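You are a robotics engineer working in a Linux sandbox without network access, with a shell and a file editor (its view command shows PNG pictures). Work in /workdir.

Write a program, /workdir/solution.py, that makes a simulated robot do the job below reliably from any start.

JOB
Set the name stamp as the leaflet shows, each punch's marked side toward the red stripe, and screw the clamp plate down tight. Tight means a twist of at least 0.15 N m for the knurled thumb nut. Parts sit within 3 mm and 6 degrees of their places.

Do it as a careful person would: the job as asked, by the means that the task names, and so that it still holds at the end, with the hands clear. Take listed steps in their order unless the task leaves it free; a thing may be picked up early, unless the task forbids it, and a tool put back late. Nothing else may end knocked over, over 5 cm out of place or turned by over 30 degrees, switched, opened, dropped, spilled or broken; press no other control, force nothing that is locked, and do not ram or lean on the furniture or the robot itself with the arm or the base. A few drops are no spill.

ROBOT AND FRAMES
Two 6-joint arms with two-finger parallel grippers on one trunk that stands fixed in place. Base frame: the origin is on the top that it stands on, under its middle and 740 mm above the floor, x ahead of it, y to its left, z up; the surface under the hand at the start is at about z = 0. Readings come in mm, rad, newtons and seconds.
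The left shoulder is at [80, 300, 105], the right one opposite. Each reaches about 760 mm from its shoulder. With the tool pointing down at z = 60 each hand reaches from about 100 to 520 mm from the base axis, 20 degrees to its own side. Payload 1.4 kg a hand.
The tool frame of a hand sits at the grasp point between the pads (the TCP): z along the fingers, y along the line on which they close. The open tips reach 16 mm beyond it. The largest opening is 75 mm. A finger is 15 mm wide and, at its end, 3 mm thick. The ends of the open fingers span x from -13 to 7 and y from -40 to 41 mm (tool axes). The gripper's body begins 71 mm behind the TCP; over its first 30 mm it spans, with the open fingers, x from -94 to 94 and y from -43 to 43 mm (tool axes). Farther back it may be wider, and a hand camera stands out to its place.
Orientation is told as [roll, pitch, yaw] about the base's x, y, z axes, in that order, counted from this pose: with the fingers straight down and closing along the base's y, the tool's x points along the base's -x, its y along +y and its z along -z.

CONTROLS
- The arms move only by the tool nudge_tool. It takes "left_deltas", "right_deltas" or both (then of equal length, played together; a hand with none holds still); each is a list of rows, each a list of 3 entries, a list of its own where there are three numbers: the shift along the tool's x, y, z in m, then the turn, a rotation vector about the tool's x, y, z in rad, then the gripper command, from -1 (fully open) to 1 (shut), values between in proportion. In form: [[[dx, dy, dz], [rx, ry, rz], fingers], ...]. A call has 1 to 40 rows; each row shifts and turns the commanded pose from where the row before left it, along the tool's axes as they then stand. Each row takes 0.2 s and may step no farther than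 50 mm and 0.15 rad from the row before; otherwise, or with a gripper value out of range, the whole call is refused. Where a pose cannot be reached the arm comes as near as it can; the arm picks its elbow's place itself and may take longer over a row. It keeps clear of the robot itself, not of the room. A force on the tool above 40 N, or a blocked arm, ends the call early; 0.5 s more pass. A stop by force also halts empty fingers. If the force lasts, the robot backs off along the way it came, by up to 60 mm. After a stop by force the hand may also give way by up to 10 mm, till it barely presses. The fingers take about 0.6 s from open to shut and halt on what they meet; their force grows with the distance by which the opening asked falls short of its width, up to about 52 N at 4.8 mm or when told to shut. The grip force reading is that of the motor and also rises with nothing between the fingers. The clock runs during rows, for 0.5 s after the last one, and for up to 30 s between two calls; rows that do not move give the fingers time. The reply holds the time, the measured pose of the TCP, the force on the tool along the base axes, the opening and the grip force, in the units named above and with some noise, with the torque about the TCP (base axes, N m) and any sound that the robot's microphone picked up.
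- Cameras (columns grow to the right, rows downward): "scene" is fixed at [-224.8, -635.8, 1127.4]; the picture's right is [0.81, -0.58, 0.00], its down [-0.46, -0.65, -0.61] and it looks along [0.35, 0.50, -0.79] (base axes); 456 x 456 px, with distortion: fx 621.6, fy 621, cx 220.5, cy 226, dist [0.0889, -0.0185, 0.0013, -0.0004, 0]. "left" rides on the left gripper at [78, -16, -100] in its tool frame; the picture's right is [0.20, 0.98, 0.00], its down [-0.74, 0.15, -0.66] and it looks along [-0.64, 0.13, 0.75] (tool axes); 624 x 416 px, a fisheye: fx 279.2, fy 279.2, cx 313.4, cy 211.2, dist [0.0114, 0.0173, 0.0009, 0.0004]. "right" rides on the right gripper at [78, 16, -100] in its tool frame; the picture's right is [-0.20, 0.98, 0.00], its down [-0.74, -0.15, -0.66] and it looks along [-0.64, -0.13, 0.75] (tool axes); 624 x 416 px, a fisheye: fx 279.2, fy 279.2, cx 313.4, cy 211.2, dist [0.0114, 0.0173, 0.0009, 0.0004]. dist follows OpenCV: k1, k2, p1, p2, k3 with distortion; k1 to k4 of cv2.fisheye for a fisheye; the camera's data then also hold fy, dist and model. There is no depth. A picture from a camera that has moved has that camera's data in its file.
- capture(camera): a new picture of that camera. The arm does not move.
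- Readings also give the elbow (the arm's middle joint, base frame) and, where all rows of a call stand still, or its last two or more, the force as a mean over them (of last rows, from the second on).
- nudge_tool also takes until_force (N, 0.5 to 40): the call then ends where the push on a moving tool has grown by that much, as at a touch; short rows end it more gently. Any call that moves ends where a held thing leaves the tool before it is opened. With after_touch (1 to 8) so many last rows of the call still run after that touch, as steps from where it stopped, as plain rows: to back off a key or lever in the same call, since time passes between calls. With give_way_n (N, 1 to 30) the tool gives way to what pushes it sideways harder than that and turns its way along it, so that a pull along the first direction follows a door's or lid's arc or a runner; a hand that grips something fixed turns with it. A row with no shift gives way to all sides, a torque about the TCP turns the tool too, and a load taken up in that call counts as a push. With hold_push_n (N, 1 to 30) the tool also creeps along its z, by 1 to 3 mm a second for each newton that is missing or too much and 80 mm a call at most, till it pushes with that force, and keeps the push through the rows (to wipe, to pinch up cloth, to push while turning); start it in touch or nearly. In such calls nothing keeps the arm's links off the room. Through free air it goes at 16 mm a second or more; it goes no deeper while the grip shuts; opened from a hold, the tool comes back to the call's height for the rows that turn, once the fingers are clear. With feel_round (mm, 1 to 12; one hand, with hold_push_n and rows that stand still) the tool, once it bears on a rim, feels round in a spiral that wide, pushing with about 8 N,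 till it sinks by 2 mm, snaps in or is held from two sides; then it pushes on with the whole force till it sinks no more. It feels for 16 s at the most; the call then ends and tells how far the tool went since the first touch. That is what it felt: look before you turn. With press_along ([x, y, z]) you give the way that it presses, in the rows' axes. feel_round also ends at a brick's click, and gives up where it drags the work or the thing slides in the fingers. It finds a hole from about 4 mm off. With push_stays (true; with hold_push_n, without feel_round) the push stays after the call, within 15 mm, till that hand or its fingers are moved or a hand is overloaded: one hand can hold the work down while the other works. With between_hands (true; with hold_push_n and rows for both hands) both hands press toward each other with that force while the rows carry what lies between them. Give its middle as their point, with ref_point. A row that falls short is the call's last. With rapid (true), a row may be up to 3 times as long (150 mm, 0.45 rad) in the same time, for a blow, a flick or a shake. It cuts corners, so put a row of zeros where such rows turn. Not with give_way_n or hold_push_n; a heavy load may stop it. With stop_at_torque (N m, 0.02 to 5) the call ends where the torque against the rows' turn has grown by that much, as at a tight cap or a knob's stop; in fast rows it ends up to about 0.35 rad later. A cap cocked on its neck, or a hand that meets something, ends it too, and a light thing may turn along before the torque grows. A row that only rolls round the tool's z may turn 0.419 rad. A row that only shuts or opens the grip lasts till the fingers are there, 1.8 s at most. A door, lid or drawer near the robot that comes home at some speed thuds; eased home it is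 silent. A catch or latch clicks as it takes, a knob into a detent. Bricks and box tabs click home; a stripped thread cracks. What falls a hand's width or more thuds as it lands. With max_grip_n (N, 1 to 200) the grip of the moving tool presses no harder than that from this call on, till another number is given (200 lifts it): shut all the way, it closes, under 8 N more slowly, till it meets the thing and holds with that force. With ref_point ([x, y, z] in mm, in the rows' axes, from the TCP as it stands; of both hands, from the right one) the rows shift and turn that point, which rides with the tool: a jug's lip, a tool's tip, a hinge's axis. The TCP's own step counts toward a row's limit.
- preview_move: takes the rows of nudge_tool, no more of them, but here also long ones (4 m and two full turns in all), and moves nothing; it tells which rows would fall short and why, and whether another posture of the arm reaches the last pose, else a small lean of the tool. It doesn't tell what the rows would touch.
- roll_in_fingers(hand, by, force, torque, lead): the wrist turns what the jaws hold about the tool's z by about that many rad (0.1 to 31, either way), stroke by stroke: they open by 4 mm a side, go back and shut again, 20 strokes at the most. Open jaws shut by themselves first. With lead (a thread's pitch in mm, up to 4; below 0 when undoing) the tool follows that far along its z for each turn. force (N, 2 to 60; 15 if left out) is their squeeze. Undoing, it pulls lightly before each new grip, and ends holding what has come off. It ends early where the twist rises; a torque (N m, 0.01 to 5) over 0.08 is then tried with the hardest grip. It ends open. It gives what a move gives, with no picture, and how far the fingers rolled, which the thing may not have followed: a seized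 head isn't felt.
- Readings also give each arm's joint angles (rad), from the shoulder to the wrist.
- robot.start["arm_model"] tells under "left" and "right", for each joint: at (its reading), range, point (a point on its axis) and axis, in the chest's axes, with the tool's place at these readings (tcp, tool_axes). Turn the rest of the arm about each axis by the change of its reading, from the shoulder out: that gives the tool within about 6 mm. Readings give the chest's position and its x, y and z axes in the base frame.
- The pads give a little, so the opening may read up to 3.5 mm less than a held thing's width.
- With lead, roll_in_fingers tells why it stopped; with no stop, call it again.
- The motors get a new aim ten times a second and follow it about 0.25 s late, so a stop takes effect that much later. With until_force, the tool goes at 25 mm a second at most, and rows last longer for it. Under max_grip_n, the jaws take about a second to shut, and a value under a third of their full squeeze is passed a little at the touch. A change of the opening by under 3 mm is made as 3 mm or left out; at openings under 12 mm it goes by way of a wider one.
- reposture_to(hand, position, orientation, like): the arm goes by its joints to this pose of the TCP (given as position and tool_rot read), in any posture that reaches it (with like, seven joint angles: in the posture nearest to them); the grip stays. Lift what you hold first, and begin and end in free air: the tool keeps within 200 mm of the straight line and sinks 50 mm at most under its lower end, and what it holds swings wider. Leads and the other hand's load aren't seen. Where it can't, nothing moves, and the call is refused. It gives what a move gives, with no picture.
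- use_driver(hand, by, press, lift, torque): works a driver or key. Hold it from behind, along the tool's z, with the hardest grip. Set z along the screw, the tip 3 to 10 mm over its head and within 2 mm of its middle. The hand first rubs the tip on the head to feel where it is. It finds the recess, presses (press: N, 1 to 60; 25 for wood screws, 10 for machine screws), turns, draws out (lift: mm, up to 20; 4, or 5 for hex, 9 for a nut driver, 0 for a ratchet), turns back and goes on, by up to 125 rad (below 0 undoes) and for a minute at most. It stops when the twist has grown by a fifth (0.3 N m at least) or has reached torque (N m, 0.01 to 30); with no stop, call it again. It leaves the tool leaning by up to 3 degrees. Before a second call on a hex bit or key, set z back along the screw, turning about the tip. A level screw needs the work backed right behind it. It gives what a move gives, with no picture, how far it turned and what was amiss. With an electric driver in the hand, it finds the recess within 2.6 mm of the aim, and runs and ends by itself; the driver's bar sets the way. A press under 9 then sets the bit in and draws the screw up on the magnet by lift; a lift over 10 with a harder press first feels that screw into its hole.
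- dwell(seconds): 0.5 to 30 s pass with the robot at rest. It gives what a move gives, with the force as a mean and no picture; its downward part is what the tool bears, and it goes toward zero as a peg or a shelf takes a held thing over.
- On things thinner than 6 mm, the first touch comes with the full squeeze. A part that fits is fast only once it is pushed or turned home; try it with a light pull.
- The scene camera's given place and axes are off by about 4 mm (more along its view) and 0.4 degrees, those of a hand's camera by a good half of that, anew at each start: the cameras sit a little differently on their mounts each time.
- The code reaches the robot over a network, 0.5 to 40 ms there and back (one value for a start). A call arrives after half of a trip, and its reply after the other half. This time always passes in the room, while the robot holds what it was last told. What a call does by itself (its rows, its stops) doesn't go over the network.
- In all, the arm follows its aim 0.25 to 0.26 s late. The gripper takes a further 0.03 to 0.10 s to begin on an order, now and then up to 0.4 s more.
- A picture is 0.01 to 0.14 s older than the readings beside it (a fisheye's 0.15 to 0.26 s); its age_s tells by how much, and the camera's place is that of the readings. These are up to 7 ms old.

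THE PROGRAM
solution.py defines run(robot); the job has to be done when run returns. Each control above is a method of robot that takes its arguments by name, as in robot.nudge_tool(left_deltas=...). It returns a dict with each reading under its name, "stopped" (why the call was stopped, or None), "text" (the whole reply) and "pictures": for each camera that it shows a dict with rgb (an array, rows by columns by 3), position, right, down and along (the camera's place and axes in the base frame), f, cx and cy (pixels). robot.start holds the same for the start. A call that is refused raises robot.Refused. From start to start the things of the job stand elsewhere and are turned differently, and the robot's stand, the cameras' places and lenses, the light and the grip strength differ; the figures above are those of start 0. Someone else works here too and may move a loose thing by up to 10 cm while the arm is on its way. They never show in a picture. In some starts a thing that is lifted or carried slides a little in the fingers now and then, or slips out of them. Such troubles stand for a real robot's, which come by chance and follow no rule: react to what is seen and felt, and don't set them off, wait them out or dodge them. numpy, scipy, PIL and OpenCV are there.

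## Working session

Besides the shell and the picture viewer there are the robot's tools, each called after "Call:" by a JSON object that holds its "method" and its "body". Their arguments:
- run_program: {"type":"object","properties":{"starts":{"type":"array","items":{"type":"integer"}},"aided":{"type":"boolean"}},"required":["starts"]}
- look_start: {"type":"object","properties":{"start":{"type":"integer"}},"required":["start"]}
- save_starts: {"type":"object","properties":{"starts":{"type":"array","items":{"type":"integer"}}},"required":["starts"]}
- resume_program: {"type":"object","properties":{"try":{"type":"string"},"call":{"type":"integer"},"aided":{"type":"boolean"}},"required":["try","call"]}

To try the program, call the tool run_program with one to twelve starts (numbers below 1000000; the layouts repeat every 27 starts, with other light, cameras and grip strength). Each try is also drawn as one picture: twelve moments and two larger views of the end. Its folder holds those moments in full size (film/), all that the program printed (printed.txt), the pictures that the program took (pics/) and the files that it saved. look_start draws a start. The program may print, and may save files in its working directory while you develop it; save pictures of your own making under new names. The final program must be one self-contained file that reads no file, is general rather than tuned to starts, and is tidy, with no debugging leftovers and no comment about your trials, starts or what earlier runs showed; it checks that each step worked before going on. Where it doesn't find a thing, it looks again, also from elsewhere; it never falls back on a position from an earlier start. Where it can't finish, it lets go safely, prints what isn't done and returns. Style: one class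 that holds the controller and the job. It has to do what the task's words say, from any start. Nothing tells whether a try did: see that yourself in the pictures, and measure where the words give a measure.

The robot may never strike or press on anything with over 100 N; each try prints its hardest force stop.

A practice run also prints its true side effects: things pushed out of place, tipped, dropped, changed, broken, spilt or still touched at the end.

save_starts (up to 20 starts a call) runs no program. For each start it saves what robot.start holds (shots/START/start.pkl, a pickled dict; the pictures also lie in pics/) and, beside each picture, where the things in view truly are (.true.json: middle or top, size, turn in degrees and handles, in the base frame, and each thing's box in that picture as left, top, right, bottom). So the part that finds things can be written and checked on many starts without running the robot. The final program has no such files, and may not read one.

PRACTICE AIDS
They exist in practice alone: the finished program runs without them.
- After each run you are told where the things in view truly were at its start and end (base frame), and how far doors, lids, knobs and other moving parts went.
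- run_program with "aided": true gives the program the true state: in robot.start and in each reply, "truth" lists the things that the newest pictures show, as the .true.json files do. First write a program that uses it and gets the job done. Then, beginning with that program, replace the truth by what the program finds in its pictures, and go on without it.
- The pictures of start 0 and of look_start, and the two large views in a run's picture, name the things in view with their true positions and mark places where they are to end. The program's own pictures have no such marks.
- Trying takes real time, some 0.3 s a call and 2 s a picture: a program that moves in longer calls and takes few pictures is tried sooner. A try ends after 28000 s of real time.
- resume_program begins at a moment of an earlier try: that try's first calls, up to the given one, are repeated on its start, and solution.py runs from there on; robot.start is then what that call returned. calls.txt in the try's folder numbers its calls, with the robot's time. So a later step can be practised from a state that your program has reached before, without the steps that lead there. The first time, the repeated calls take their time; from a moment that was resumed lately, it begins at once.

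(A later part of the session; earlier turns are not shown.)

```bash
cd /workdir && cat src/a_head.py src/f_search.py
```

```text
"""Sets the name stamp: the punches into the holder, the clamp plate on top, both nuts tight.

Lengths are in mm, angles in rad. Places are kept in the frame of the felt mat: its origin is on
the table under the mat's middle, x points away from the robot, y to the left and z up. The arms'
readings are too far off for this job, so every hand picture is matched to the edges of the mat,
the holder and the plate, and that match keeps a model of each arm calibrated.
"""
import re
from contextlib import suppress
from functools import cache, partial
from types import SimpleNamespace

import cv2
import numpy as np
from numpy.linalg import inv, norm
from scipy import ndimage
from scipy.spatial.transform import Rotation
from scipy.special import expit

X, Y, Z = np.eye(3)

# The job. Each line: the x of its row on the holder, and its letters from right to left.
LINES = ((15, "DIVRASHA"), (-15, "BRASS"))
SEATS = [(row, index) for row, (_, letters) in enumerate(LINES) for index in range(len(letters))]
PITCH = 19.0
TIGHT, WRIST_FRICTION = 0.15, 0.18

# The station. Sizes come as half lengths in x and y.
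MAT, MAT_TOP, FELT_BOTTOM = (159.3, 369.2), 9.2, 7.5
HOLDER, HOLDER_TOP, HOLDER_X = (31.2, 128.1), 27.5, 30.0
POCKET, POCKET_FLOOR, POCKET_DEPTH = (9.15, 7.6), 15.5, 12.0
STUD_Y, STUD_TOP = 112.0, 43.0
PLATE, PLATE_THICK, PLATE_X, REST_TOP = (28.22, 127.25), 6.0, -85.0, 19.4
SLOTS = ((15, (6.74, 75.15)), (-15, (6.74, 46.64)))
LEAFLET_HALF, LEAFLET_LEAN = 210.0, 0.53
NUT_RADIUS, NUT_HOLE, NUT_HIGH, THREAD, THREAD_START = 12.4, 3.6, 10.7, 1.25, 40.3

# A punch: the origin is under its foot and its marked side faces -y. Boxes: half x, half y, z, z.
FOOT, SHANK = (7.3, 8.8, 0.0, 11.0), (7.5, 5.8, 11.0, 30.0)
FACE_Z, MARK_Z, GRIP_Z = 31.25, 20.0, 23.5
STROKES = {
    "A": [[(-4, -4.1), (0, 4.2), (4, -4.1)], [(-2.5, -1.65), (2.5, -1.65)]],
    "B": [[(-4.1, .2), (2.5, .1), (3.5, 2.8), (1.6, 4.2), (-4.1, 4.2), (-4.1, -4.2), (2, -4.2),
           (4.2, -2.9), (3.2, .5)]],
    "D": [[(-4.1, -4.2), (-4.1, 4.2), (.85, 4.2), (4.1, 2.2), (4.1, -2.2), (.85, -4.2),
           (-4.1, -4.2)]],
    "E": [[(4.1, 4.2), (-4.1, 4.2), (-4.1, -4.2), (4.1, -4.2)], [(-4.1, 0), (2.1, 0)]],
    "H": [[(-4.1, -4.2), (-4.1, 4.2)], [(4.1, -4.2), (4.1, 4.2)], [(-4.1, 0), (4.1, 0)]],
    "I": [[(0, -4.2), (0, 4.2)], [(-2.1, 4.2), (2.1, 4.2)], [(-2.1, -4.2), (2.1, -4.2)]],
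    "K": [[(-4, -4.1), (-4, 4.1)], [(4, 4.1), (-3.9, -.9)], [(-1.2, .9), (4, -4.1)]],
    "L": [[(-4.1, 4.1), (-4.1, -4.2), (4, -4.2)]],
    "R": [[(-4.1, -4.1), (-4.1, 4.2), (2, 4.2), (4.2, 2.6), (3.1, -.1), (-4.1, -.5)],
          [(-.2, -.3), (3.9, -4.1)]],
    "S": [[(3.9, 3.1), (1.8, 4.3), (-2, 4.3), (-4.1, 2.8), (-3.6, .75), (3.6, -.75), (4.1, -2.8),
           (2, -4.3), (-1.8, -4.3), (-3.9, -3.1)]],
    "V": [[(-4, 4.2), (0, -4.1), (4, 4.2)]],
}
SYMMETRIC = "HIS"
# How well the edges of a thing have to match those of the pictures when it is first found.
OUTLINE_MATCH = {"punch": 0.33, "nut": 0.48}

# The channels that are made of each picture. PLAIN is low only for dark grey, as on the fingers.
LIGHT, GREEN, BLUE, PLAIN = range(4)

# An arm: the step to each joint and its axis, from the shoulder out, then the step to the TCP.
LINKS = ((0, 0, 105), (20, 0, 0), (0, 0, 264), (-60, 0, 245), (0, 0, 74.5), (0, 0, 0))
AXES = (Z, Y, Y, Y, X, Z)
TCP = np.array([44, 0, 165.8])
LOW = np.array([-2.58, -1.536, 0.035, -1.536, -1.536, -2.059])
HIGH = np.array([2.58, 2.059, 3.054, 1.536, 1.536, 2.059])
STIFFNESS = np.array([80, 80, 80, 10, 10, 10])
DOWN = np.diag([-1.0, 1, -1, 1])
PARKED = np.array([0.35, 0.0, 1.55, 1.35, 0, 0])

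# Spread of an arm's calibration: base twist, joint zeros, sag, slack, tool twist, local twist.
ARM_SPREAD = np.array([15, 15, 8, .02, .025, .03] + [.03] * 6 + [0, .01, .01, .015, .015, 0]
                      + [.002] * 6 + [3, 3, 3, .01, .01, .01] + [.4, .4, .4, .002, .002, .002])
ARM_SLACK = np.array([-.003, -.001, 0, -.002, -.003, -.004])
# How far a joint's aim has to lead it: friction, friction per load, offset, offset per load.
LEAD = np.array([[9, 0, 0, 0], [0, 19, 0, 2], [4, 14, 0, 2],
                 [14, 0, 0, 20], [14, 20, 0, 35], [14, 0, 0, 0]]) * 1e-3

# The hand in the tool frame, as cross-sections (z, x from, x to, y from, y to). A finger's y counts
# from its pad; the camera's is that of the left hand.
FINGER = ((16, -6, 7, 0, 2.5), (2, -18, 7.5, 0, 4.5), (-22, -38, 8.5, 0, 11),
          (-42, -60, 9.5, 0, 18), (-58, -94, 11, 0, 25), (-72, -94, 11, 0, 25))
PALM = ((-60, -94, 11, -47, 47), (-92, -94, 11, -47, 47))
WRIST = ((-92, -78, -10, -35, 35), (-205, -78, -10, -35, 35))
CAMERA = ((-93, 68, 96, -31, -1), (-105, 0, 96, -31, -1), (-135, -10, 85, -31, -1))
# Balls around the left hand, by which the robot keeps it off its own body: middle and radius.
BALLS = np.array([(-43, 0, -85, 69), (83, -20, -124, 15), (-23, 0, -42, 62)])
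# The edges that a finger shows its camera: from, to, the side that is not finger.
FINGER_EDGES = (((7, 2, 14), (7.5, 4, 2), Y), ((7.5, 3.9, -2), (9, 11.2, -30), Y),
                ((6, .8, 14.8), (6, 2, 14.8), X + Z), ((5, .6, 16), (-5, .6, 16), -Y),
                ((-9, .35, 12), (-36, 1.5, -20), -Y))

# The height map that keeps the hands off things: its half size, and how much its layers are grown.
RELIEF_SPAN = np.array([460, 720])
RELIEF_GROWTH = np.array([0, 2, 4, 7, 12])
# Hands and what they carry travel above this height, which nothing on the table reaches.
CEILING = 49.0

# Between which gaps the fingers hold each kind of thing, and how wide they open for it at least.
HOLD = {"punch": (8.5, 36), "nut": (20, 29), "plate": (52, 59)}
OPENING = {"punch": 27.0, "nut": 39.0, "plate": 75.0}
# The same for a thing that is taken askew out of a corner; the plate is taken through its slots.
ASKEW_OPENING = {"punch": 46.0, "nut": 46.0, "plate": 26.0}
# The sine of the angle by which the line between the fingers may slant at first.
SLANT = {"punch": 0.2, "nut": 0.2, "plate": 0.7}
# What it costs to put a thing down and grasp it anew, on the scale of StampSetter.effort.
REGRASP = 12.0
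# How far the hand may lean, in degrees, while it turns a nut.
NUT_LEANS = np.array([0, 10])
# How a punch is turned about the leading corner of its foot as it enters its pocket.
TILT = np.radians([10, -12, 0])

    # Finding things

    def find_station(self):
        """Finds the mat in the scene camera, which tells roughly where the robot stands."""
        picture = self.robot.capture(camera="scene")["pictures"]["scene"]
        view = self.new_view(picture, camera_pose(picture))
        points = plane(np.arange(-100, 800, 4), np.arange(-800, 800, 4), MAT_TOP)
        green = view.channels[GREEN] - np.percentile(view.channels[GREEN], 94) + 25
        green = np.clip(sample(green, project(view, points)), -15, 15)
        patches = [(2, 0, 0, *MAT), (-1, 0, 0, *np.add(MAT, 40)), (-2, HOLDER_X, 0, *HOLDER),
                   (-2, PLATE_X, 0, *PLATE)]
        mat = best_place(points, green, patches, np.radians(np.arange(-20, 20.1, 1)))
        self.base = inv(mat @ pose(-MAT_TOP * Z))

    def top_view(self, points, images):
        """The mean of one image for each view of this search, at the points that they show."""
        total, count = 0, 0.3
        for view, image in zip(self.views, images):
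            sight = view.pose[:3, 3] - points
            steep = sight[..., 2] > 0.5 * norm(sight, axis=-1)
            values = sample(image, project(view, points)) * steep
            total, count = total + values, count + abs(values)
        return total / count

    def colourless(self, points):
        """From -1 to 1, how far the views of this search agree on grey or white at the points."""
        return self.top_view(points, [view.clear * np.clip(2 - abs(view.channels[GREEN]) / 5, -1, 1)
                                      for view in self.views])

    def before_leaflet(self, points):
        sheet = moved(inv(self.leaflet.pose), points)
        return (sheet[..., 0] < 0) | (abs(sheet[..., 1]) > self.leaflet.half)

    def find_leaflet(self):
        """Finds the leaflet's lower edge, where the wood ends and the paper begins."""
        points = plane(np.arange(MAT[0] + 2, 300, 2), np.arange(-450, 450, 2), 6)
        patches = [(1, 8, 0, 8, LEAFLET_HALF), (-1, -8, 0, 8, LEAFLET_HALF),
                   (-2, 4, LEAFLET_HALF + 20, 4, 20), (-2, 4, -LEAFLET_HALF - 20, 4, 20)]
        turns = np.radians(np.arange(-15, 15.1, 0.5))
        foot = best_place(points, self.colourless(points), patches, turns)
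        self.leaflet = SimpleNamespace(pose=foot @ turned(Y, LEAFLET_LEAN), half=LEAFLET_HALF)
        self.say("leaflet", foot[:2, 3], heading(foot) * 57)  # DBG

    def find_plate(self):
        """Finds the plate as a long grey patch, or else where it was last, or on the holder."""
        self.look_over(self.plate.pose[:3, 3], 260)
        points = plane(np.arange(-260, 261, 3), np.arange(-460, 461, 3), REST_TOP)
        open_ground = (abs(points - self.holder[:3, 3])[..., :2] > np.add(HOLDER, 8)).any(-1)
        grey = self.colourless(points) * open_ground * self.before_leaflet(points)
        patch = best_place(points, grey, [(2, 0, 0, *PLATE), (-1, 0, 0, *np.add(PLATE, 20))],
                           np.radians(range(-90, 90, 2)))
        lies = grid((MAT_TOP, REST_TOP, 30, 45), (0, np.pi), (-0.35, 0, 0.35))
        for rough in (patch, self.plate.pose, self.holder):
            views, fits = self.close_views(rough[:3, 3]), []
            for height, turn, tilt in lies:
                place = pose((*rough[:2, 3], height), (heading(rough) + turn) * Z) @ turned(Y, tilt)
                place, _ = self.fit_plate(views, place, (6, 6, 6, 0.15, 0.08, 0.05), (18, 10, 5))
                fits.append(self.fit_plate(views, place, (2, 2, 2, 0.05, 0.02, 0.02), (5, 3, 2)))
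            place, match = max(fits, key=lambda fit: fit[1])
            self.say("  find plate", len(views), twist(rough) * [1, 1, 1, 57, 57, 57], twist(place) * [1, 1, 1, 57, 57, 57], np.array([f[1] for f in fits]))  # DBG
            if match > 0.65:
                self.plate.pose, self.plate.askew = place, False
                return
        raise RuntimeError("the plate is not found")

    def outlooks(self, arm):
        """Many safe poses from which an arm can look around: their link angles, and the share of
        the station's edges that each shows."""
        if arm.outlooks is None:
            options = grid(range(-200, 161, 45), range(-420, 421, 60), (85, 120),
                           np.radians(np.arange(0, 360, 30)), (-25, 0, 25))
            tools = hand_poses(options[:, :3], *options[:, 3:].T)
            tools = tools[self.effort(arm, tools) < 3]
            tools = tools[self.clearance(np.maximum(self.relief(), CEILING), tools,
                                         self.outline(arm, 75)[::3]) > 11.9]
            marks = np.vstack([rectangle(MAT_TOP * Z, MAT, 1, GREEN, 4, step=20),
                               rectangle((HOLDER_X, 0, HOLDER_TOP), HOLDER, 1, LIGHT, 2, step=8)])
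            shown = self.framed(arm.window, tools @ arm.camera, marks[:, :3])
            arm.outlooks = self.links_for(arm, tools), shown.mean(1)
        return arm.outlooks

    def sharpness(self, arm, cameras, points, normal):
        """From 0 to 1, how well camera poses show points on surfaces that face the normal."""
        sight = cameras[:, None, :3, 3] - points
        distance = norm(sight, axis=-1)
        return (self.framed(arm.window, cameras, points) * np.clip((280 - distance) / 120, 0, 1)
                * np.clip((sight @ normal / distance - 0.64) / 0.22, 0, 1))

    def inspect(self, points, normal=Z, need=0.5):
        """Looks from places that this search has not used yet till the points are seen well."""
        cameras = [self.tool(arm, self.outlooks(arm)[0]) @ arm.camera for arm in self.arms]
        offers = [self.sharpness(*pair, points, normal) for pair in zip(self.arms, cameras)]
        wanted, eyes = np.full(len(points), need), [view.pose[:3, 3] for view in self.views]
        for _ in range(4 + len(points) // 25):
            choices = []
            for arm, places, offer in zip(self.arms, cameras, offers):
                (links, shown), gain = arm.outlooks, np.minimum(offer, wanted).sum(1) / need
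                for eye in eyes:
                    gain[norm(places[:, :3, 3] - eye, axis=1) < 45] = 0
                gain[(gain < 0.3 + len(points) / 150) | (shown < 0.1)] = 0
                worth = gain * (1 + shown) / (3 + 1.5 * abs(links - arm.q).max(1) + 8 * arm.parked)
                choices.append((worth.max(), arm, worth.argmax(), places, offer))
            worth, arm, index, places, offer = max(choices, key=lambda choice: choice[0])
            if worth <= 0:
                return
            eyes.append(places[index, :3, 3])
            if self.look_from(arm, arm.outlooks[0][index]):
                wanted = np.maximum(wanted - offer[index], 0)

    def look_from(self, arm, links):
        """Adds a view to this search. Tells whether that worked."""
        arm.opening = 75.0
        try:
            self.travel(arm, links)
        except RuntimeError:
            return False
        view = self.look(arm)
        if view.sure:
            self.views.append(view)
            self.note_letters(view)
        return view.sure

    def calibrate(self, arm):
        """Looks from several postures that show much of the station."""
        links, shown = self.outlooks(arm)
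        worth = shown.copy()
        for _ in range(8):
            best = links[worth.argmax()]
            self.look_from(arm, best)
            if arm.looks >= 3:
                return
            worth *= np.minimum(norm((links - best) * (3, 2, 2, 1, 1, 0.7), axis=1) / 2, 1)
        raise RuntimeError(f"the {arm.name} camera does not find the holder")

    def note_letters(self, view):
        """Notes the punches that a picture shows beyond doubt, or as an earlier picture did."""
        for letter, place, match in self.letters_in(view):
            again = any(letter == read and norm((place - other)[:3, 3]) < 2.5
                        and abs(place[:3, 0] @ other[:3, 0]) > 0.98 for read, other in self.reads)
            self.reads.append((letter, place))
            if match < 0.93 and not again:
                continue
            punch = self.thing_at("punch", place[:3, 3])
            if not punch:
                if self.refit(view, "punch", place, (1, 1, 0, 0, 0, 0.03))[1] < 0.25:
                    continue
                punch = self.new_thing("punch", place)
                self.things.append(punch)
            if match > punch.match and not punch.seat:
                if letter in SYMMETRIC and place[:3, 0] @ punch.pose[:3, 0] < 0:
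                    place = place @ turned(Z, np.pi)
                same = letter == punch.letter and place[:3, 0] @ punch.pose[:3, 0] > 0.95
                punch.sided = letter not in SYMMETRIC or (punch.sided and same)
                punch.letter, punch.pose, punch.match = letter, place, match

    def thing_at(self, kind, point):
        return next((thing for thing in self.things if thing.kind == kind
                     and norm(middle_of(thing)[:2] - point[:2]) < 12), None)

    def forget(self, thing):
        self.things = [other for other in self.things if other is not thing]

    def strays(self, kind):
        """The places where all views agree on the colour of a thing that isn't noted yet."""
        points = plane(np.arange(-250, 251, 2), np.arange(-460, 461, 2), 0)
        points[..., 2] = self.ground(points) + (15 if kind == "punch" else NUT_HIGH)
        solid = self.top_view(points, [self.likeness(view, kind) for view in self.views]) > 0.5
        solid &= self.before_leaflet(points)
        labels, count = ndimage.label(ndimage.binary_opening(solid, np.ones((4, 4))))
        blobs = [points[labels == label + 1] for label in range(count)]
        self.say("strays", kind, [(blob.mean(0)[:2].round().tolist(), len(blob)) for blob in blobs])  # DBG
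        return [blob.mean(0) for blob in blobs if 30 < len(blob) < 450]

    def close_views(self, point):
        """The few views of this search that show a point from nearest."""
        views = [view for view in self.views if self.framed(view, view.pose, point[None])[0]]
        return sorted(views, key=lambda view: norm(view.pose[:3, 3] - point))[:3]

    def examine(self, kind, point):
        """Finds how a stray thing lies, by its edges as seen from several sides."""
        tilts = [(0, 0)] + ([(40, 0), (90, 0)] if kind == "nut" else [(0, 90), (99, 0), (180, 0)])
        grounds = np.unique(self.ground(point + grid((-12, 12), (-12, 12), 0)))
        turns = turned(Z, np.radians(range(0, 360, 20)))[:, None] @ resting(kind, tilts)
        starts = (pose(grid(*point[:2], grounds))[:, None, None] @ turns).reshape(-1, 4, 4)
        first = self.random.random() * 2 * np.pi
        for looks in range(5):
            if looks:
                side = turned(Z, first + 2.2 * looks)[:3, 0]
                self.inspect(point[None], 0.5 * side + 0.87 * Z)
            views = self.close_views(point)
            if self.thing_at(kind, point) or (looks and not views):
                return
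            if len(views) < 2 - (looks > 2):
                continue
            places, matches = self.fit_outline(views, kind, starts, (4, 4, 0, 0, 0, 0.15))
            place, match = places[0], matches[0]
            alike = ((places[:, :3, 2] @ place[:3, 2] > 0.9)
                     & (abs(places[:, 2, 0] ** 2 - place[2, 0] ** 2) < 0.5))
            rival = np.max(matches[~alike], initial=0) if kind == "punch" else 0
            places, matches = self.fit_outline(views, kind, places, (2, 2, 2, 0.2, 0.2, 0.2))
            self.say("  examine", kind, point, len(views), "match %.2f rival %.2f free %.2f" % (match, rival, matches[0]), place[:3, 3], place[:3, 2], places[0][:3, 3], places[0][:3, 2])  # DBG
            if matches[0] > match + 0.13:
                place, match = places[0], matches[0]
            if match > max(OUTLINE_MATCH[kind] + 0.02 * (4 - looks), rival + 0.025 * (4 - looks)):
                self.things.append(self.new_thing(kind, place))
                return
            if looks and match < 0.7 * OUTLINE_MATCH[kind]:
                return

    def look_over(self, middle, radius):
        """Begins a new search: looks over the part of the table that lies around a point."""
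        points = grid(range(-200, 201, 20), range(-400, 401, 20), 30)
        self.views, self.reads = [], []
        self.inspect(points[norm(points[:, :2] - middle[:2], axis=1) < radius], need=0.15)

    def note_strays(self, middle, radius):
        for kind in ("punch", "nut"):
            for point in self.strays(kind):
                if norm(point[:2] - middle[:2]) < radius + 20 and not self.thing_at(kind, point):
                    self.examine(kind, point)
        for punch in self.things:
            if punch.letter and not punch.seat:
                self.note_stance(self.close_views(punch.pose[:3, 3]), punch)
        self.say("things", " ".join("%s%s(%.0f,%.0f)" % (t.letter or t.kind, "" if t.pose[2, 2] > .95 else "~", *t.pose[:2, 3]) for t in self.things if not t.seat))  # DBG

    def note_stance(self, views, punch):
        """Notes a punch's marked side. Or that it leans on something, although its letter can be
        read from above; it then counts as a stray thing that is to be stood up."""
        if self.surveyed and len(views) > 1:
            starts = np.tile(punch.pose, (16, 1, 1))
            upright = self.fit_outline(views, "punch", starts, (2, 2, 0, 0, 0, 0.05))[1][0]
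            if upright < OUTLINE_MATCH["punch"]:
                tilts = pose(turn=np.radians(grid(range(-40, 41, 20), range(-40, 41, 20), 0)))
                starts = punch.pose @ about(FACE_Z * Z, tilts) @ pose([[0 * Z], [-6 * Z]])
                places, matches = self.fit_outline(views, "punch", starts.reshape(-1, 4, 4),
                                                   (2, 2, 2, 0.15, 0.15, 0.1))
                self.say("  stance", punch.letter, punch.pose[:3, 3], "%.2f %.2f" % (upright, matches[0]), places[0][:3, 3], places[0][:3, 2])  # DBG
                if matches[0] > max(upright + 0.13, OUTLINE_MATCH["punch"]):
                    punch.pose, punch.letter, punch.match, punch.sided = places[0], None, 1, False
                    return
        for view in views:
            self.note_mark(view, punch)

    def search(self, middle=np.zeros(2), radius=500):
        self.look_over(middle, radius)
        self.note_strays(middle, radius)

    def find_again(self, thing, radius):
        """Searches around a thing's last pose. A nut that is still there has the same face up."""
        if thing is self.plate:
            return self.find_plate()
        self.search(thing.pose[:3, 3], radius)
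        for nut in self.loose("nut") if thing.kind == "nut" else ():
            near = norm((nut.pose - thing.pose)[:2, 3]) < 30
            if near and nut.pose[:3, 2] @ thing.pose[:3, 2] < -0.5:
                nut.pose = overturned(nut.pose)

    def find_marked_side(self, punch):
        """Turns the noted pose of a punch with a symmetric letter so that -y is its marked side."""
        self.views = []
        for side in (-1, 1, -1, 1):
            normal = (0.8 * side * punch.pose[:3, 1] + 0.6 * Z)
            seen = len(self.views)
            self.inspect(moved(punch.pose, [MARK_Z * Z]), normal)
            for view in self.views[seen:]:
                self.note_mark(view, punch)
            if punch.sided:
                return

    def note_mark(self, view, punch):
        for side in (-1, 1):
            if punch.sided or self.side_contrast(view, punch, punch.pose, side) is None:
                continue
            place, match = self.refit(view, "punch", punch.pose, (2, 2, 0, 0, 0, 0.03))
            contrast = self.side_contrast(view, punch, place, side)
            self.say("  mark", punch.letter, punch.pose[:2, 3], side, contrast, "%.2f" % match)  # DBG
            plain_to_see = contrast is not None and abs(contrast - 0.12) > 0.03
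            if plain_to_see and match > OUTLINE_MATCH["punch"]:
                if (contrast > 0.12) == (side > 0):
                    punch.pose = punch.pose @ turned(Z, np.pi)
                punch.sided = True
```

```bash
cd /workdir && cat src/g_handle.py
```

```text
    # Planning grasps

    def effort(self, arm, tools, kind="punch"):
        """How awkward tool poses are for an arm; infinite where it can't take them and rise."""
        tilt = np.arccos(np.clip(-tools[..., 2, 2], -1, 1))
        costs = np.full(tilt.shape, np.inf)
        level = (tilt < 0.97) & (abs(tools[..., 2, 1]) < SLANT[kind] + 0.1 * min(self.troubles, 3))
        both = np.stack([tools[level], pose(45 * Z) @ tools[level]])
        links = self.links_for(arm, both, margin=0.1)
        reached = ((links[..., 2] > 0.6) & (arm.side * links[..., 0] > -1.55)).all(0)
        if reached.any():
            level[level], both, links = reached, both[:, reached], links[:, reached]
            cramped = (np.maximum(0.4 - np.minimum(links - LOW, HIGH - links), 0) ** 2).sum(-1)
            room = self.room_from_body(arm, both, links).min(0)
            usable = room > -3 - 2 * self.troubles
            for barred, too_little in arm.barred:
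                usable &= (abs(links[0] - barred).max(-1) > 0.4) | (room > too_little + 1.5)
            cost = 30 * cramped.max(0) + (np.maximum(24 - room, 0) / 8) ** 2
            costs[level] = np.where(usable, cost, np.inf) + 4 * tilt[level] ** 2
        return costs

    def room_from_body(self, arm, tools, links):
        """About how much nearer the hand may come to the arms' feet, trunk and upper arm."""
        balls = moved(inv(self.base) @ tools, BALLS[:, :3] * (1, arm.side, 1))
        feet = norm(np.where(Y > 0, abs(balls), balls) - (12, 300, -11), axis=-1) - 131
        trunk = norm(balls - np.clip(balls, (-17, 0, 0), (-17, 0, 79)), axis=-1) - 48
        local = moved(inv(arm.foot @ chain(np.nan_to_num(links))[1]), balls)
        upper = norm(local - np.clip(local, 0, LINKS[2]), axis=-1) - 47
        return (np.min([feet, trunk, upper], 0) - BALLS[:, 3]).min(-1)

    def permitted(self, arm, tool):
        """Asks the robot whether an arm gets down to a pose without meeting its own body."""
        self.make_way(arm)
        tools = pose([45 * Z, 0 * Z]) @ tool
        links, parked = self.links_for(arm, tools, margin=0), self.parking(arm)
        top, goal = links - arm.model[6:12]
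        aims = np.vstack([np.linspace(arm.aim, parked, 8)[1:], np.linspace(parked, top, 10)[1:],
                          goal])
        try:
            answer = self.robot.preview_move(**self.rows(arm, aims))["text"]
        except self.robot.Refused:
            return True
        short = re.search(r"short by ([\d.]+) mm and ([\d.]+) rad; no clear posture", answer)
        if short and float(short[1]) + 100 * float(short[2]) > 3 + 4 * self.troubles:
            self.say("   barred", self.room_from_body(arm, tools, links), answer[:140])  # DBG
            arm.barred.append((links[1], self.room_from_body(arm, tools, links).min()))
            return False
        return True

    def add_crowding(self, costs, relief, tools, outline):
        """Adds to the costs of tool poses for how near the hand comes to things."""
        usable = np.isfinite(costs)
        room = self.clearance(relief, pose(1.5 * Z) @ tools[usable], outline)
        costs[usable] += np.where(room > 1.5, np.maximum(8 - room, 0) ** 2 / 5, np.inf)

    def stopovers(self, thing, relief):
        """Poses in which a thing can be put down on the way."""
        if thing.kind == "plate":
            return pose(grid(PLATE_X, (0, -25, 25), REST_TOP))
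        free = (abs(relief[..., 0] - MAT_TOP) < 0.5).astype(np.uint8)
        cells = grid(range(-140, 141, 4), range(-340, 341, 4))
        room = cv2.distanceTransform(free, cv2.DIST_L2, 5)
        room = room[tuple((cells + RELIEF_SPAN).astype(int).T)]
        worth = np.minimum(room, 45) - abs(cells[:, 1]) / 25 + self.random.random(len(cells))
        spots, worth = [], np.where(room > 24, worth, 0)
        while len(spots) < 12 and worth.max() > 0:
            spots.append([*cells[worth.argmax()], MAT_TOP])
            worth[norm(cells - spots[-1][:2], axis=1) < 60] = 0
        tilts = [(0, 0)]
        if thing.pose[2, 2] < 0.9:
            tilts += {"punch": [(0, 90), (99, 0)],
                      "nut": [(25, 0), (45, 0), (90, 0), (180, 0)]}[thing.kind]
        turns = turned(Z, np.radians(np.arange(0, 360, 20)))[:, None] @ resting(thing.kind, tilts)
        return (pose(spots)[:, None, None] @ turns).reshape(-1, 4, 4)

    def plan(self, thing, finish):
        """The cheapest chain of grasps that ends in one which the finish allows; that makes a cost
        for each arm and grasp out of the height map. Gives the chain's first link: arm, grasp,
        and the pose to put the thing down in."""
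        grasps, relief = self.grasps[thing.kind], self.relief(but=[thing])
        finish = finish(relief)
        if np.isinf(finish).all():
            raise RuntimeError(f"no hand gets to the place of the {thing.kind}")
        outlines = [self.outline(arm, OPENING[thing.kind]) for arm in self.arms]
        tools = thing.pose @ grasps.poses
        first = np.array([self.effort(arm, tools, thing.kind) for arm in self.arms])
        for costs, outline in zip(first, outlines):
            self.add_crowding(costs, relief, tools, outline)
        first += grasps.drawbacks + 3 * self.troubles * self.random.random(first.shape)
        direct = first + finish + (np.inf if thing.kind == "punch" and not thing.sided else 0)
        a, g = lowest(direct)
        link = SimpleNamespace(cost=direct[a, g], thing=thing, arm=self.arms[a],
                               grasp=grasps.poses[g], stopover=None)
        if link.cost < REGRASP or np.isinf(first).all():
            self.say("  plan", thing.letter or thing.kind, thing.pose[:2, 3].round(), "%.1f direct" % link.cost, link.arm.name, grasps.leans[g], grasps.drawbacks[g])  # DBG
            return link
        keep = grasps.plain | (first.min(0) < np.sort(first.min(0))[:40].max())
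        poses, places, checked = grasps.poses[keep], self.stopovers(thing, relief), set()
        first, finish, drawbacks = first[:, keep], finish[:, keep], grasps.drawbacks[keep]
        costs = np.array([[self.effort(arm, place @ poses) for place in places]
                          for arm in self.arms])
        while True:
            cost, (a, g), route = best_route(first, costs, finish, drawbacks)
            if cost >= link.cost:
                self.say("  plan", thing.letter or thing.kind, thing.pose[:2, 3].round(), "%.1f direct" % link.cost, link.arm.name, len(checked))  # DBG
                return link
            if checked.issuperset(route):
                self.say("  plan", thing.letter or thing.kind, thing.pose[:2, 3].round(), "%.1f" % cost, self.arms[a].name, grasps.leans[keep][g], grasps.drawbacks[keep][g], "->", places[route[0]][:2, 3].round(), places[route[0]][:3, 2], len(route), len(checked))  # DBG
                return SimpleNamespace(cost=cost, thing=thing, arm=self.arms[a], grasp=poses[g],
                                       stopover=places[route[0]])
            for place in set(route) - checked:
                checked.add(place)
                for row, outline in zip(costs[:, place], outlines):
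                    self.add_crowding(row, relief, places[place] @ poses, outline)

    # Picking up and putting down

    def hover(self, arm, tool):
        """Brings the hand above a tool pose and looks."""
        self.travel(arm, self.links_for(arm, self.above(arm, tool), margin=0))
        if arm.held:
            self.check_grip(arm)
        return self.look(arm)

    def miss(self, thing):
        self.forget(thing)
        self.lost.append(thing)
        self.plate_is_landmark &= thing is not self.plate

    def lose(self, thing, why):
        self.miss(thing)
        raise RuntimeError(f"the {thing.kind} {why}")

    def least_opening(self, thing):
        return (ASKEW_OPENING if thing.askew else OPENING)[thing.kind]

    def opening_for(self, arm, thing, tool):
        """How wide the fingers open around a thing: wider than they have to where there is room."""
        relief = self.relief(but=[thing])
        openings = self.least_opening(thing) + np.array([0] if thing is self.plate else [0, 6, 12])
        rooms = [self.clearance(relief, pose(5 * Z) @ tool, self.outline(arm, opening))
                 for opening in openings]
        return float(openings[np.argmax(np.minimum(rooms, 7) + openings / 20)])

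    def pick(self, arm, thing, grasp):
        """Looks at a thing from above, grips it, notes how it is held, and lifts it."""
        opening = arm.opening = self.opening_for(arm, thing, thing.pose @ grasp)
        place = self.measure(self.hover(arm, thing.pose @ grasp), thing)
        if place is None:
            self.lose(thing, "is no longer where it was seen")
        thing.pose, goal = place, place @ grasp
        near = pose((np.ptp(corners(self.boxes_of(thing)[-1])[:, 2]) + 3) * Z) @ goal
        self.descend(arm, self.above(arm, goal), near, within=2.0)
        self.descend(arm, goal, within=1.0)
        self.say("   at grasp", twist(inv(goal) @ self.tool(arm)) * [1, 1, 1, 57, 57, 57])  # DBG
        if norm((self.tool(arm) - goal)[:3, 3]) > 7:
            raise RuntimeError(f"the hand does not get down to the {thing.kind}")
        self.grip(arm, 0)
        if thing.letter and not thing.askew and arm.gap > 2 * FOOT[1] - 2:
            # The fingers have caught the foot instead of the shank.
            self.grip(arm, opening)
            self.glide(arm, pose(2.5 * Z) @ goal, step=1.5)
            self.grip(arm, 0)
        if arm.reply["stopped"] or not self.holds(arm, thing):
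            self.grip(arm, opening)
            self.lose(thing, "was missed by the fingers")
        arm.picked_at = self.tool(arm)
        thing.grasp = inv(arm.picked_at) @ thing.pose
        if thing.kind == "punch" and not thing.askew:
            # The pads turn a punch square to themselves.
            axis = thing.grasp[:3, abs(thing.grasp[1, :3]).argmax()]
            squaring = pose(turn=np.cross(axis, Y) * np.sign(axis[1]))
            thing.grasp = about(10 * Z, squaring) @ thing.grasp
        if thing.kind == "plate":
            self.plate_is_landmark = False
        else:
            thing.grasp[1, 3] -= moved(thing.grasp, body(thing.kind))[:, 1].mean()
        thing.pose, arm.held = self.tool(arm) @ thing.grasp, thing
        self.say("   holds", arm.gap, twist(inv(goal) @ thing.pose @ inv(thing.grasp)) * [1, 1, 1, 57, 57, 57])  # DBG
        self.rise(arm)

    def holds(self, arm, thing):
        least, most = HOLD["punch" if thing.askew else thing.kind]
        return least < arm.gap < most

    def check_grip(self, arm):
        if not self.holds(arm, arm.held):
            raise RuntimeError(f"the {arm.held.kind} has left the fingers")

    def lower_over(self, arm, start, goal, within):
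        """Brings what a hand holds to 2.5 mm over the place that it is to enter. A thing that hangs
        lower than noted shows in the picture, or touches too early."""
        thing = arm.held
        if not self.has_slid(self.hover(arm, start), arm):
            height = self.descend(arm, self.above(arm, start), goal, within=within)
            if not height:
                return
            thing.pose = pose(-(height + 2.5) * Z) @ thing.pose
            thing.grasp = inv(self.tool(arm)) @ thing.pose
        raise RuntimeError(f"the {thing.kind} has slid in the fingers")

    def watch_plate(self, view, arm):
        """Notes how the plate lies in the fingers. Tells whether the picture showed that."""
        for spread, reaches in (((.5, 2, 2, .05, .005, .008), (9, 3, 2)),
                                ((1, 5, 8, .1, .03, .02), (25, 14, 7, 3, 2))):
            place, match = self.fit_plate([view], self.plate.pose, spread, reaches)
            self.say("   plate in hand", twist(inv(self.plate.pose) @ place) * [1, 1, 1, 57, 57, 57], "%.2f" % match, "at", twist(inv(self.holder @ pose(HOLDER_TOP * Z)) @ place) * [1, 1, 1, 57, 57, 57])  # DBG
            if match > 0.55:
                self.plate.pose, self.plate.grasp = place, inv(self.tool(arm)) @ place
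                return True
        return False

    def release(self, arm, place, opening):
        """Lets go of a thing that now has the given pose, and lifts the hand off it."""
        arm.held.pose, arm.held = place, None
        self.grip(arm, opening)
        self.rise(arm)

    def put(self, arm, place, doubtful=False):
        """Puts what a hand holds down. Where its pose is in doubt, it is looked at anew."""
        thing = arm.held
        view = self.hover(arm, place @ inv(thing.grasp))
        if thing.kind == "plate":
            self.watch_plate(view, arm)
        else:
            self.has_slid(view, arm)
        goal = place @ inv(thing.grasp)
        if not self.descend(arm, self.above(arm, goal), pose(4 * Z) @ goal, within=3.0):
            self.glide(arm, pose(-1.5 * Z) @ goal, step=1.5, free=False)
        off = (self.tool(arm) @ thing.grasp - place)[:3, 3]
        self.say("   put", off)  # DBG
        self.release(arm, pose(off * (1, 1, 0)) @ place, self.least_opening(thing))
        if doubtful or abs(place[2, 2]) < 0.99 or (thing.kind == "punch" and not thing.letter):
            self.forget(thing)
            self.find_again(thing, 30)

    def put_aside(self, arm):
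        """Puts what a hand holds down on the nearest good place, or else back where it was."""
        thing, relief = arm.held, self.relief(but=[arm.held])
        places = self.stopovers(thing, relief)
        tools = places @ inv(thing.grasp)
        costs = self.effort(arm, tools, thing.kind)
        self.add_crowding(costs, relief, tools, self.outline(arm, self.least_opening(thing)))
        upward = thing.pose[2, :3] if thing.askew else Z
        costs += 40 * (1 - places[:, 2, :3] @ upward)
        costs += norm(tools - self.tool(arm), axis=(1, 2)) / 100
        back = arm.picked_at @ thing.grasp
        self.put(arm, places[costs.argmin()] if costs.min() < np.inf else back, doubtful=True)

    def rescue(self, thing):
        """Gets a thing out of a corner in which no square grasp reaches it."""
        if thing is self.plate:
            middle = moved(thing.pose, [PLATE_THICK / 2 * Z])[0]
            yaws = heading(thing.pose) + np.radians((90, 270))
        else:
            points = moved(thing.pose, body(thing.kind))
            middle = np.maximum(points.mean(0), (-np.inf, -np.inf, points[:, 2].max() - 8))
            yaws = np.radians(range(0, 360, 10))
        yaws, leans, backs = grid(yaws, range(-55, 56, 5), (0, 3, 6, 9)).T
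        relief, opening = self.relief(but=[thing]), ASKEW_OPENING[thing.kind]
        tools = hand_poses(middle, yaws, leans, backs + 10)
        skews = np.arccos(np.minimum(abs(tools[:, :3, 1] @ thing.pose[:3, :3]).max(1), 1))
        for _ in range(8):
            costs = np.array([self.effort(arm, tools) for arm in self.arms])
            costs += backs / 2 + 10 * skews
            for row, arm in zip(costs, self.arms):
                self.add_crowding(row, relief, tools, self.outline(arm, opening))
            costs += 3 * self.troubles * self.random.random(costs.shape)
            a, g = lowest(costs)
            self.say("  rescue", thing.letter or thing.kind, middle, "%.1f" % costs[a, g], self.arms[a].name, yaws[g] * 57.3, leans[g], backs[g], skews[g] * 57.3)  # DBG
            if np.isfinite(costs[a, g]) and self.permitted(self.arms[a], tools[g]):
                thing.askew = True
                self.pick(self.arms[a], thing, inv(thing.pose) @ tools[g])
                return self.put_aside(self.arms[a])
        self.lose(thing, "can't be reached")

    def loose(self, kind, letter=None):
        """The things that may serve: those with the letter, or else those not read yet."""
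        things = [thing for thing in self.things if thing.kind == kind and not thing.seat]
        return ([thing for thing in things if thing.letter == letter]
                or [thing for thing in things if not thing.letter])

    def fetch(self, kind, letter, finish):
        """Gets a thing into a hand, in a grasp that the finish allows. Gives the arm."""
        for _ in range(24):
            if kind != "plate" and not self.loose(kind, letter):
                self.search()
            things = [self.plate] if kind == "plate" else self.loose(kind, letter)
            if not things:
                raise RuntimeError(f"no {kind} {letter or ''} was found")
            for thing in things:
                if thing.letter and not thing.sided:
                    self.find_marked_side(thing)
            link = min((self.plan(thing, finish) for thing in things), key=lambda link: link.cost)
            if not np.isfinite(link.cost):
                self.rescue(link.thing)
                continue
            if not all(self.permitted(link.arm, place @ link.grasp)
                       for place in (link.thing.pose, link.stopover) if place is not None):
                continue
            self.pick(link.arm, link.thing, link.grasp)
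            if link.stopover is None:
                return link.arm
            self.put(link.arm, link.stopover)
        raise RuntimeError(f"the {kind} could not be brought into a good grasp")

    def empty_hands(self):
        for arm in self.arms:
            if arm.held:
                self.grip(arm, 0)
                if self.holds(arm, arm.held):
                    self.put_aside(arm)
                else:
                    self.miss(arm.held)
                    arm.held = None

    def move_away(self, thing):
        link = self.plan(thing, lambda relief: np.zeros((2, len(self.grasps[thing.kind].poses))))
        if np.isfinite(link.cost):
            self.pick(link.arm, thing, link.grasp)
            self.put_aside(link.arm)
        else:
            self.rescue(thing)

    def recover(self):
        """Empties the hands, looks for what has gone missing, and clears holder and plate."""
        for arm in self.arms:
            arm.barred = []
        self.empty_hands()
        while self.lost:
            thing = self.lost[-1]
            self.find_again(thing, 125)
            self.lost = [other for other in self.lost if other is not thing]
        if not self.plate.seat and self.plate.pose[2, 3] > REST_TOP + 3:
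            self.move_away(self.plate)
        for thing in self.things:
            on_metal = thing.pose[2, 3] > 12 and self.ground(middle_of(thing)) > MAT_TOP + 1
            if on_metal and not thing.seat:
                self.move_away(thing)
```

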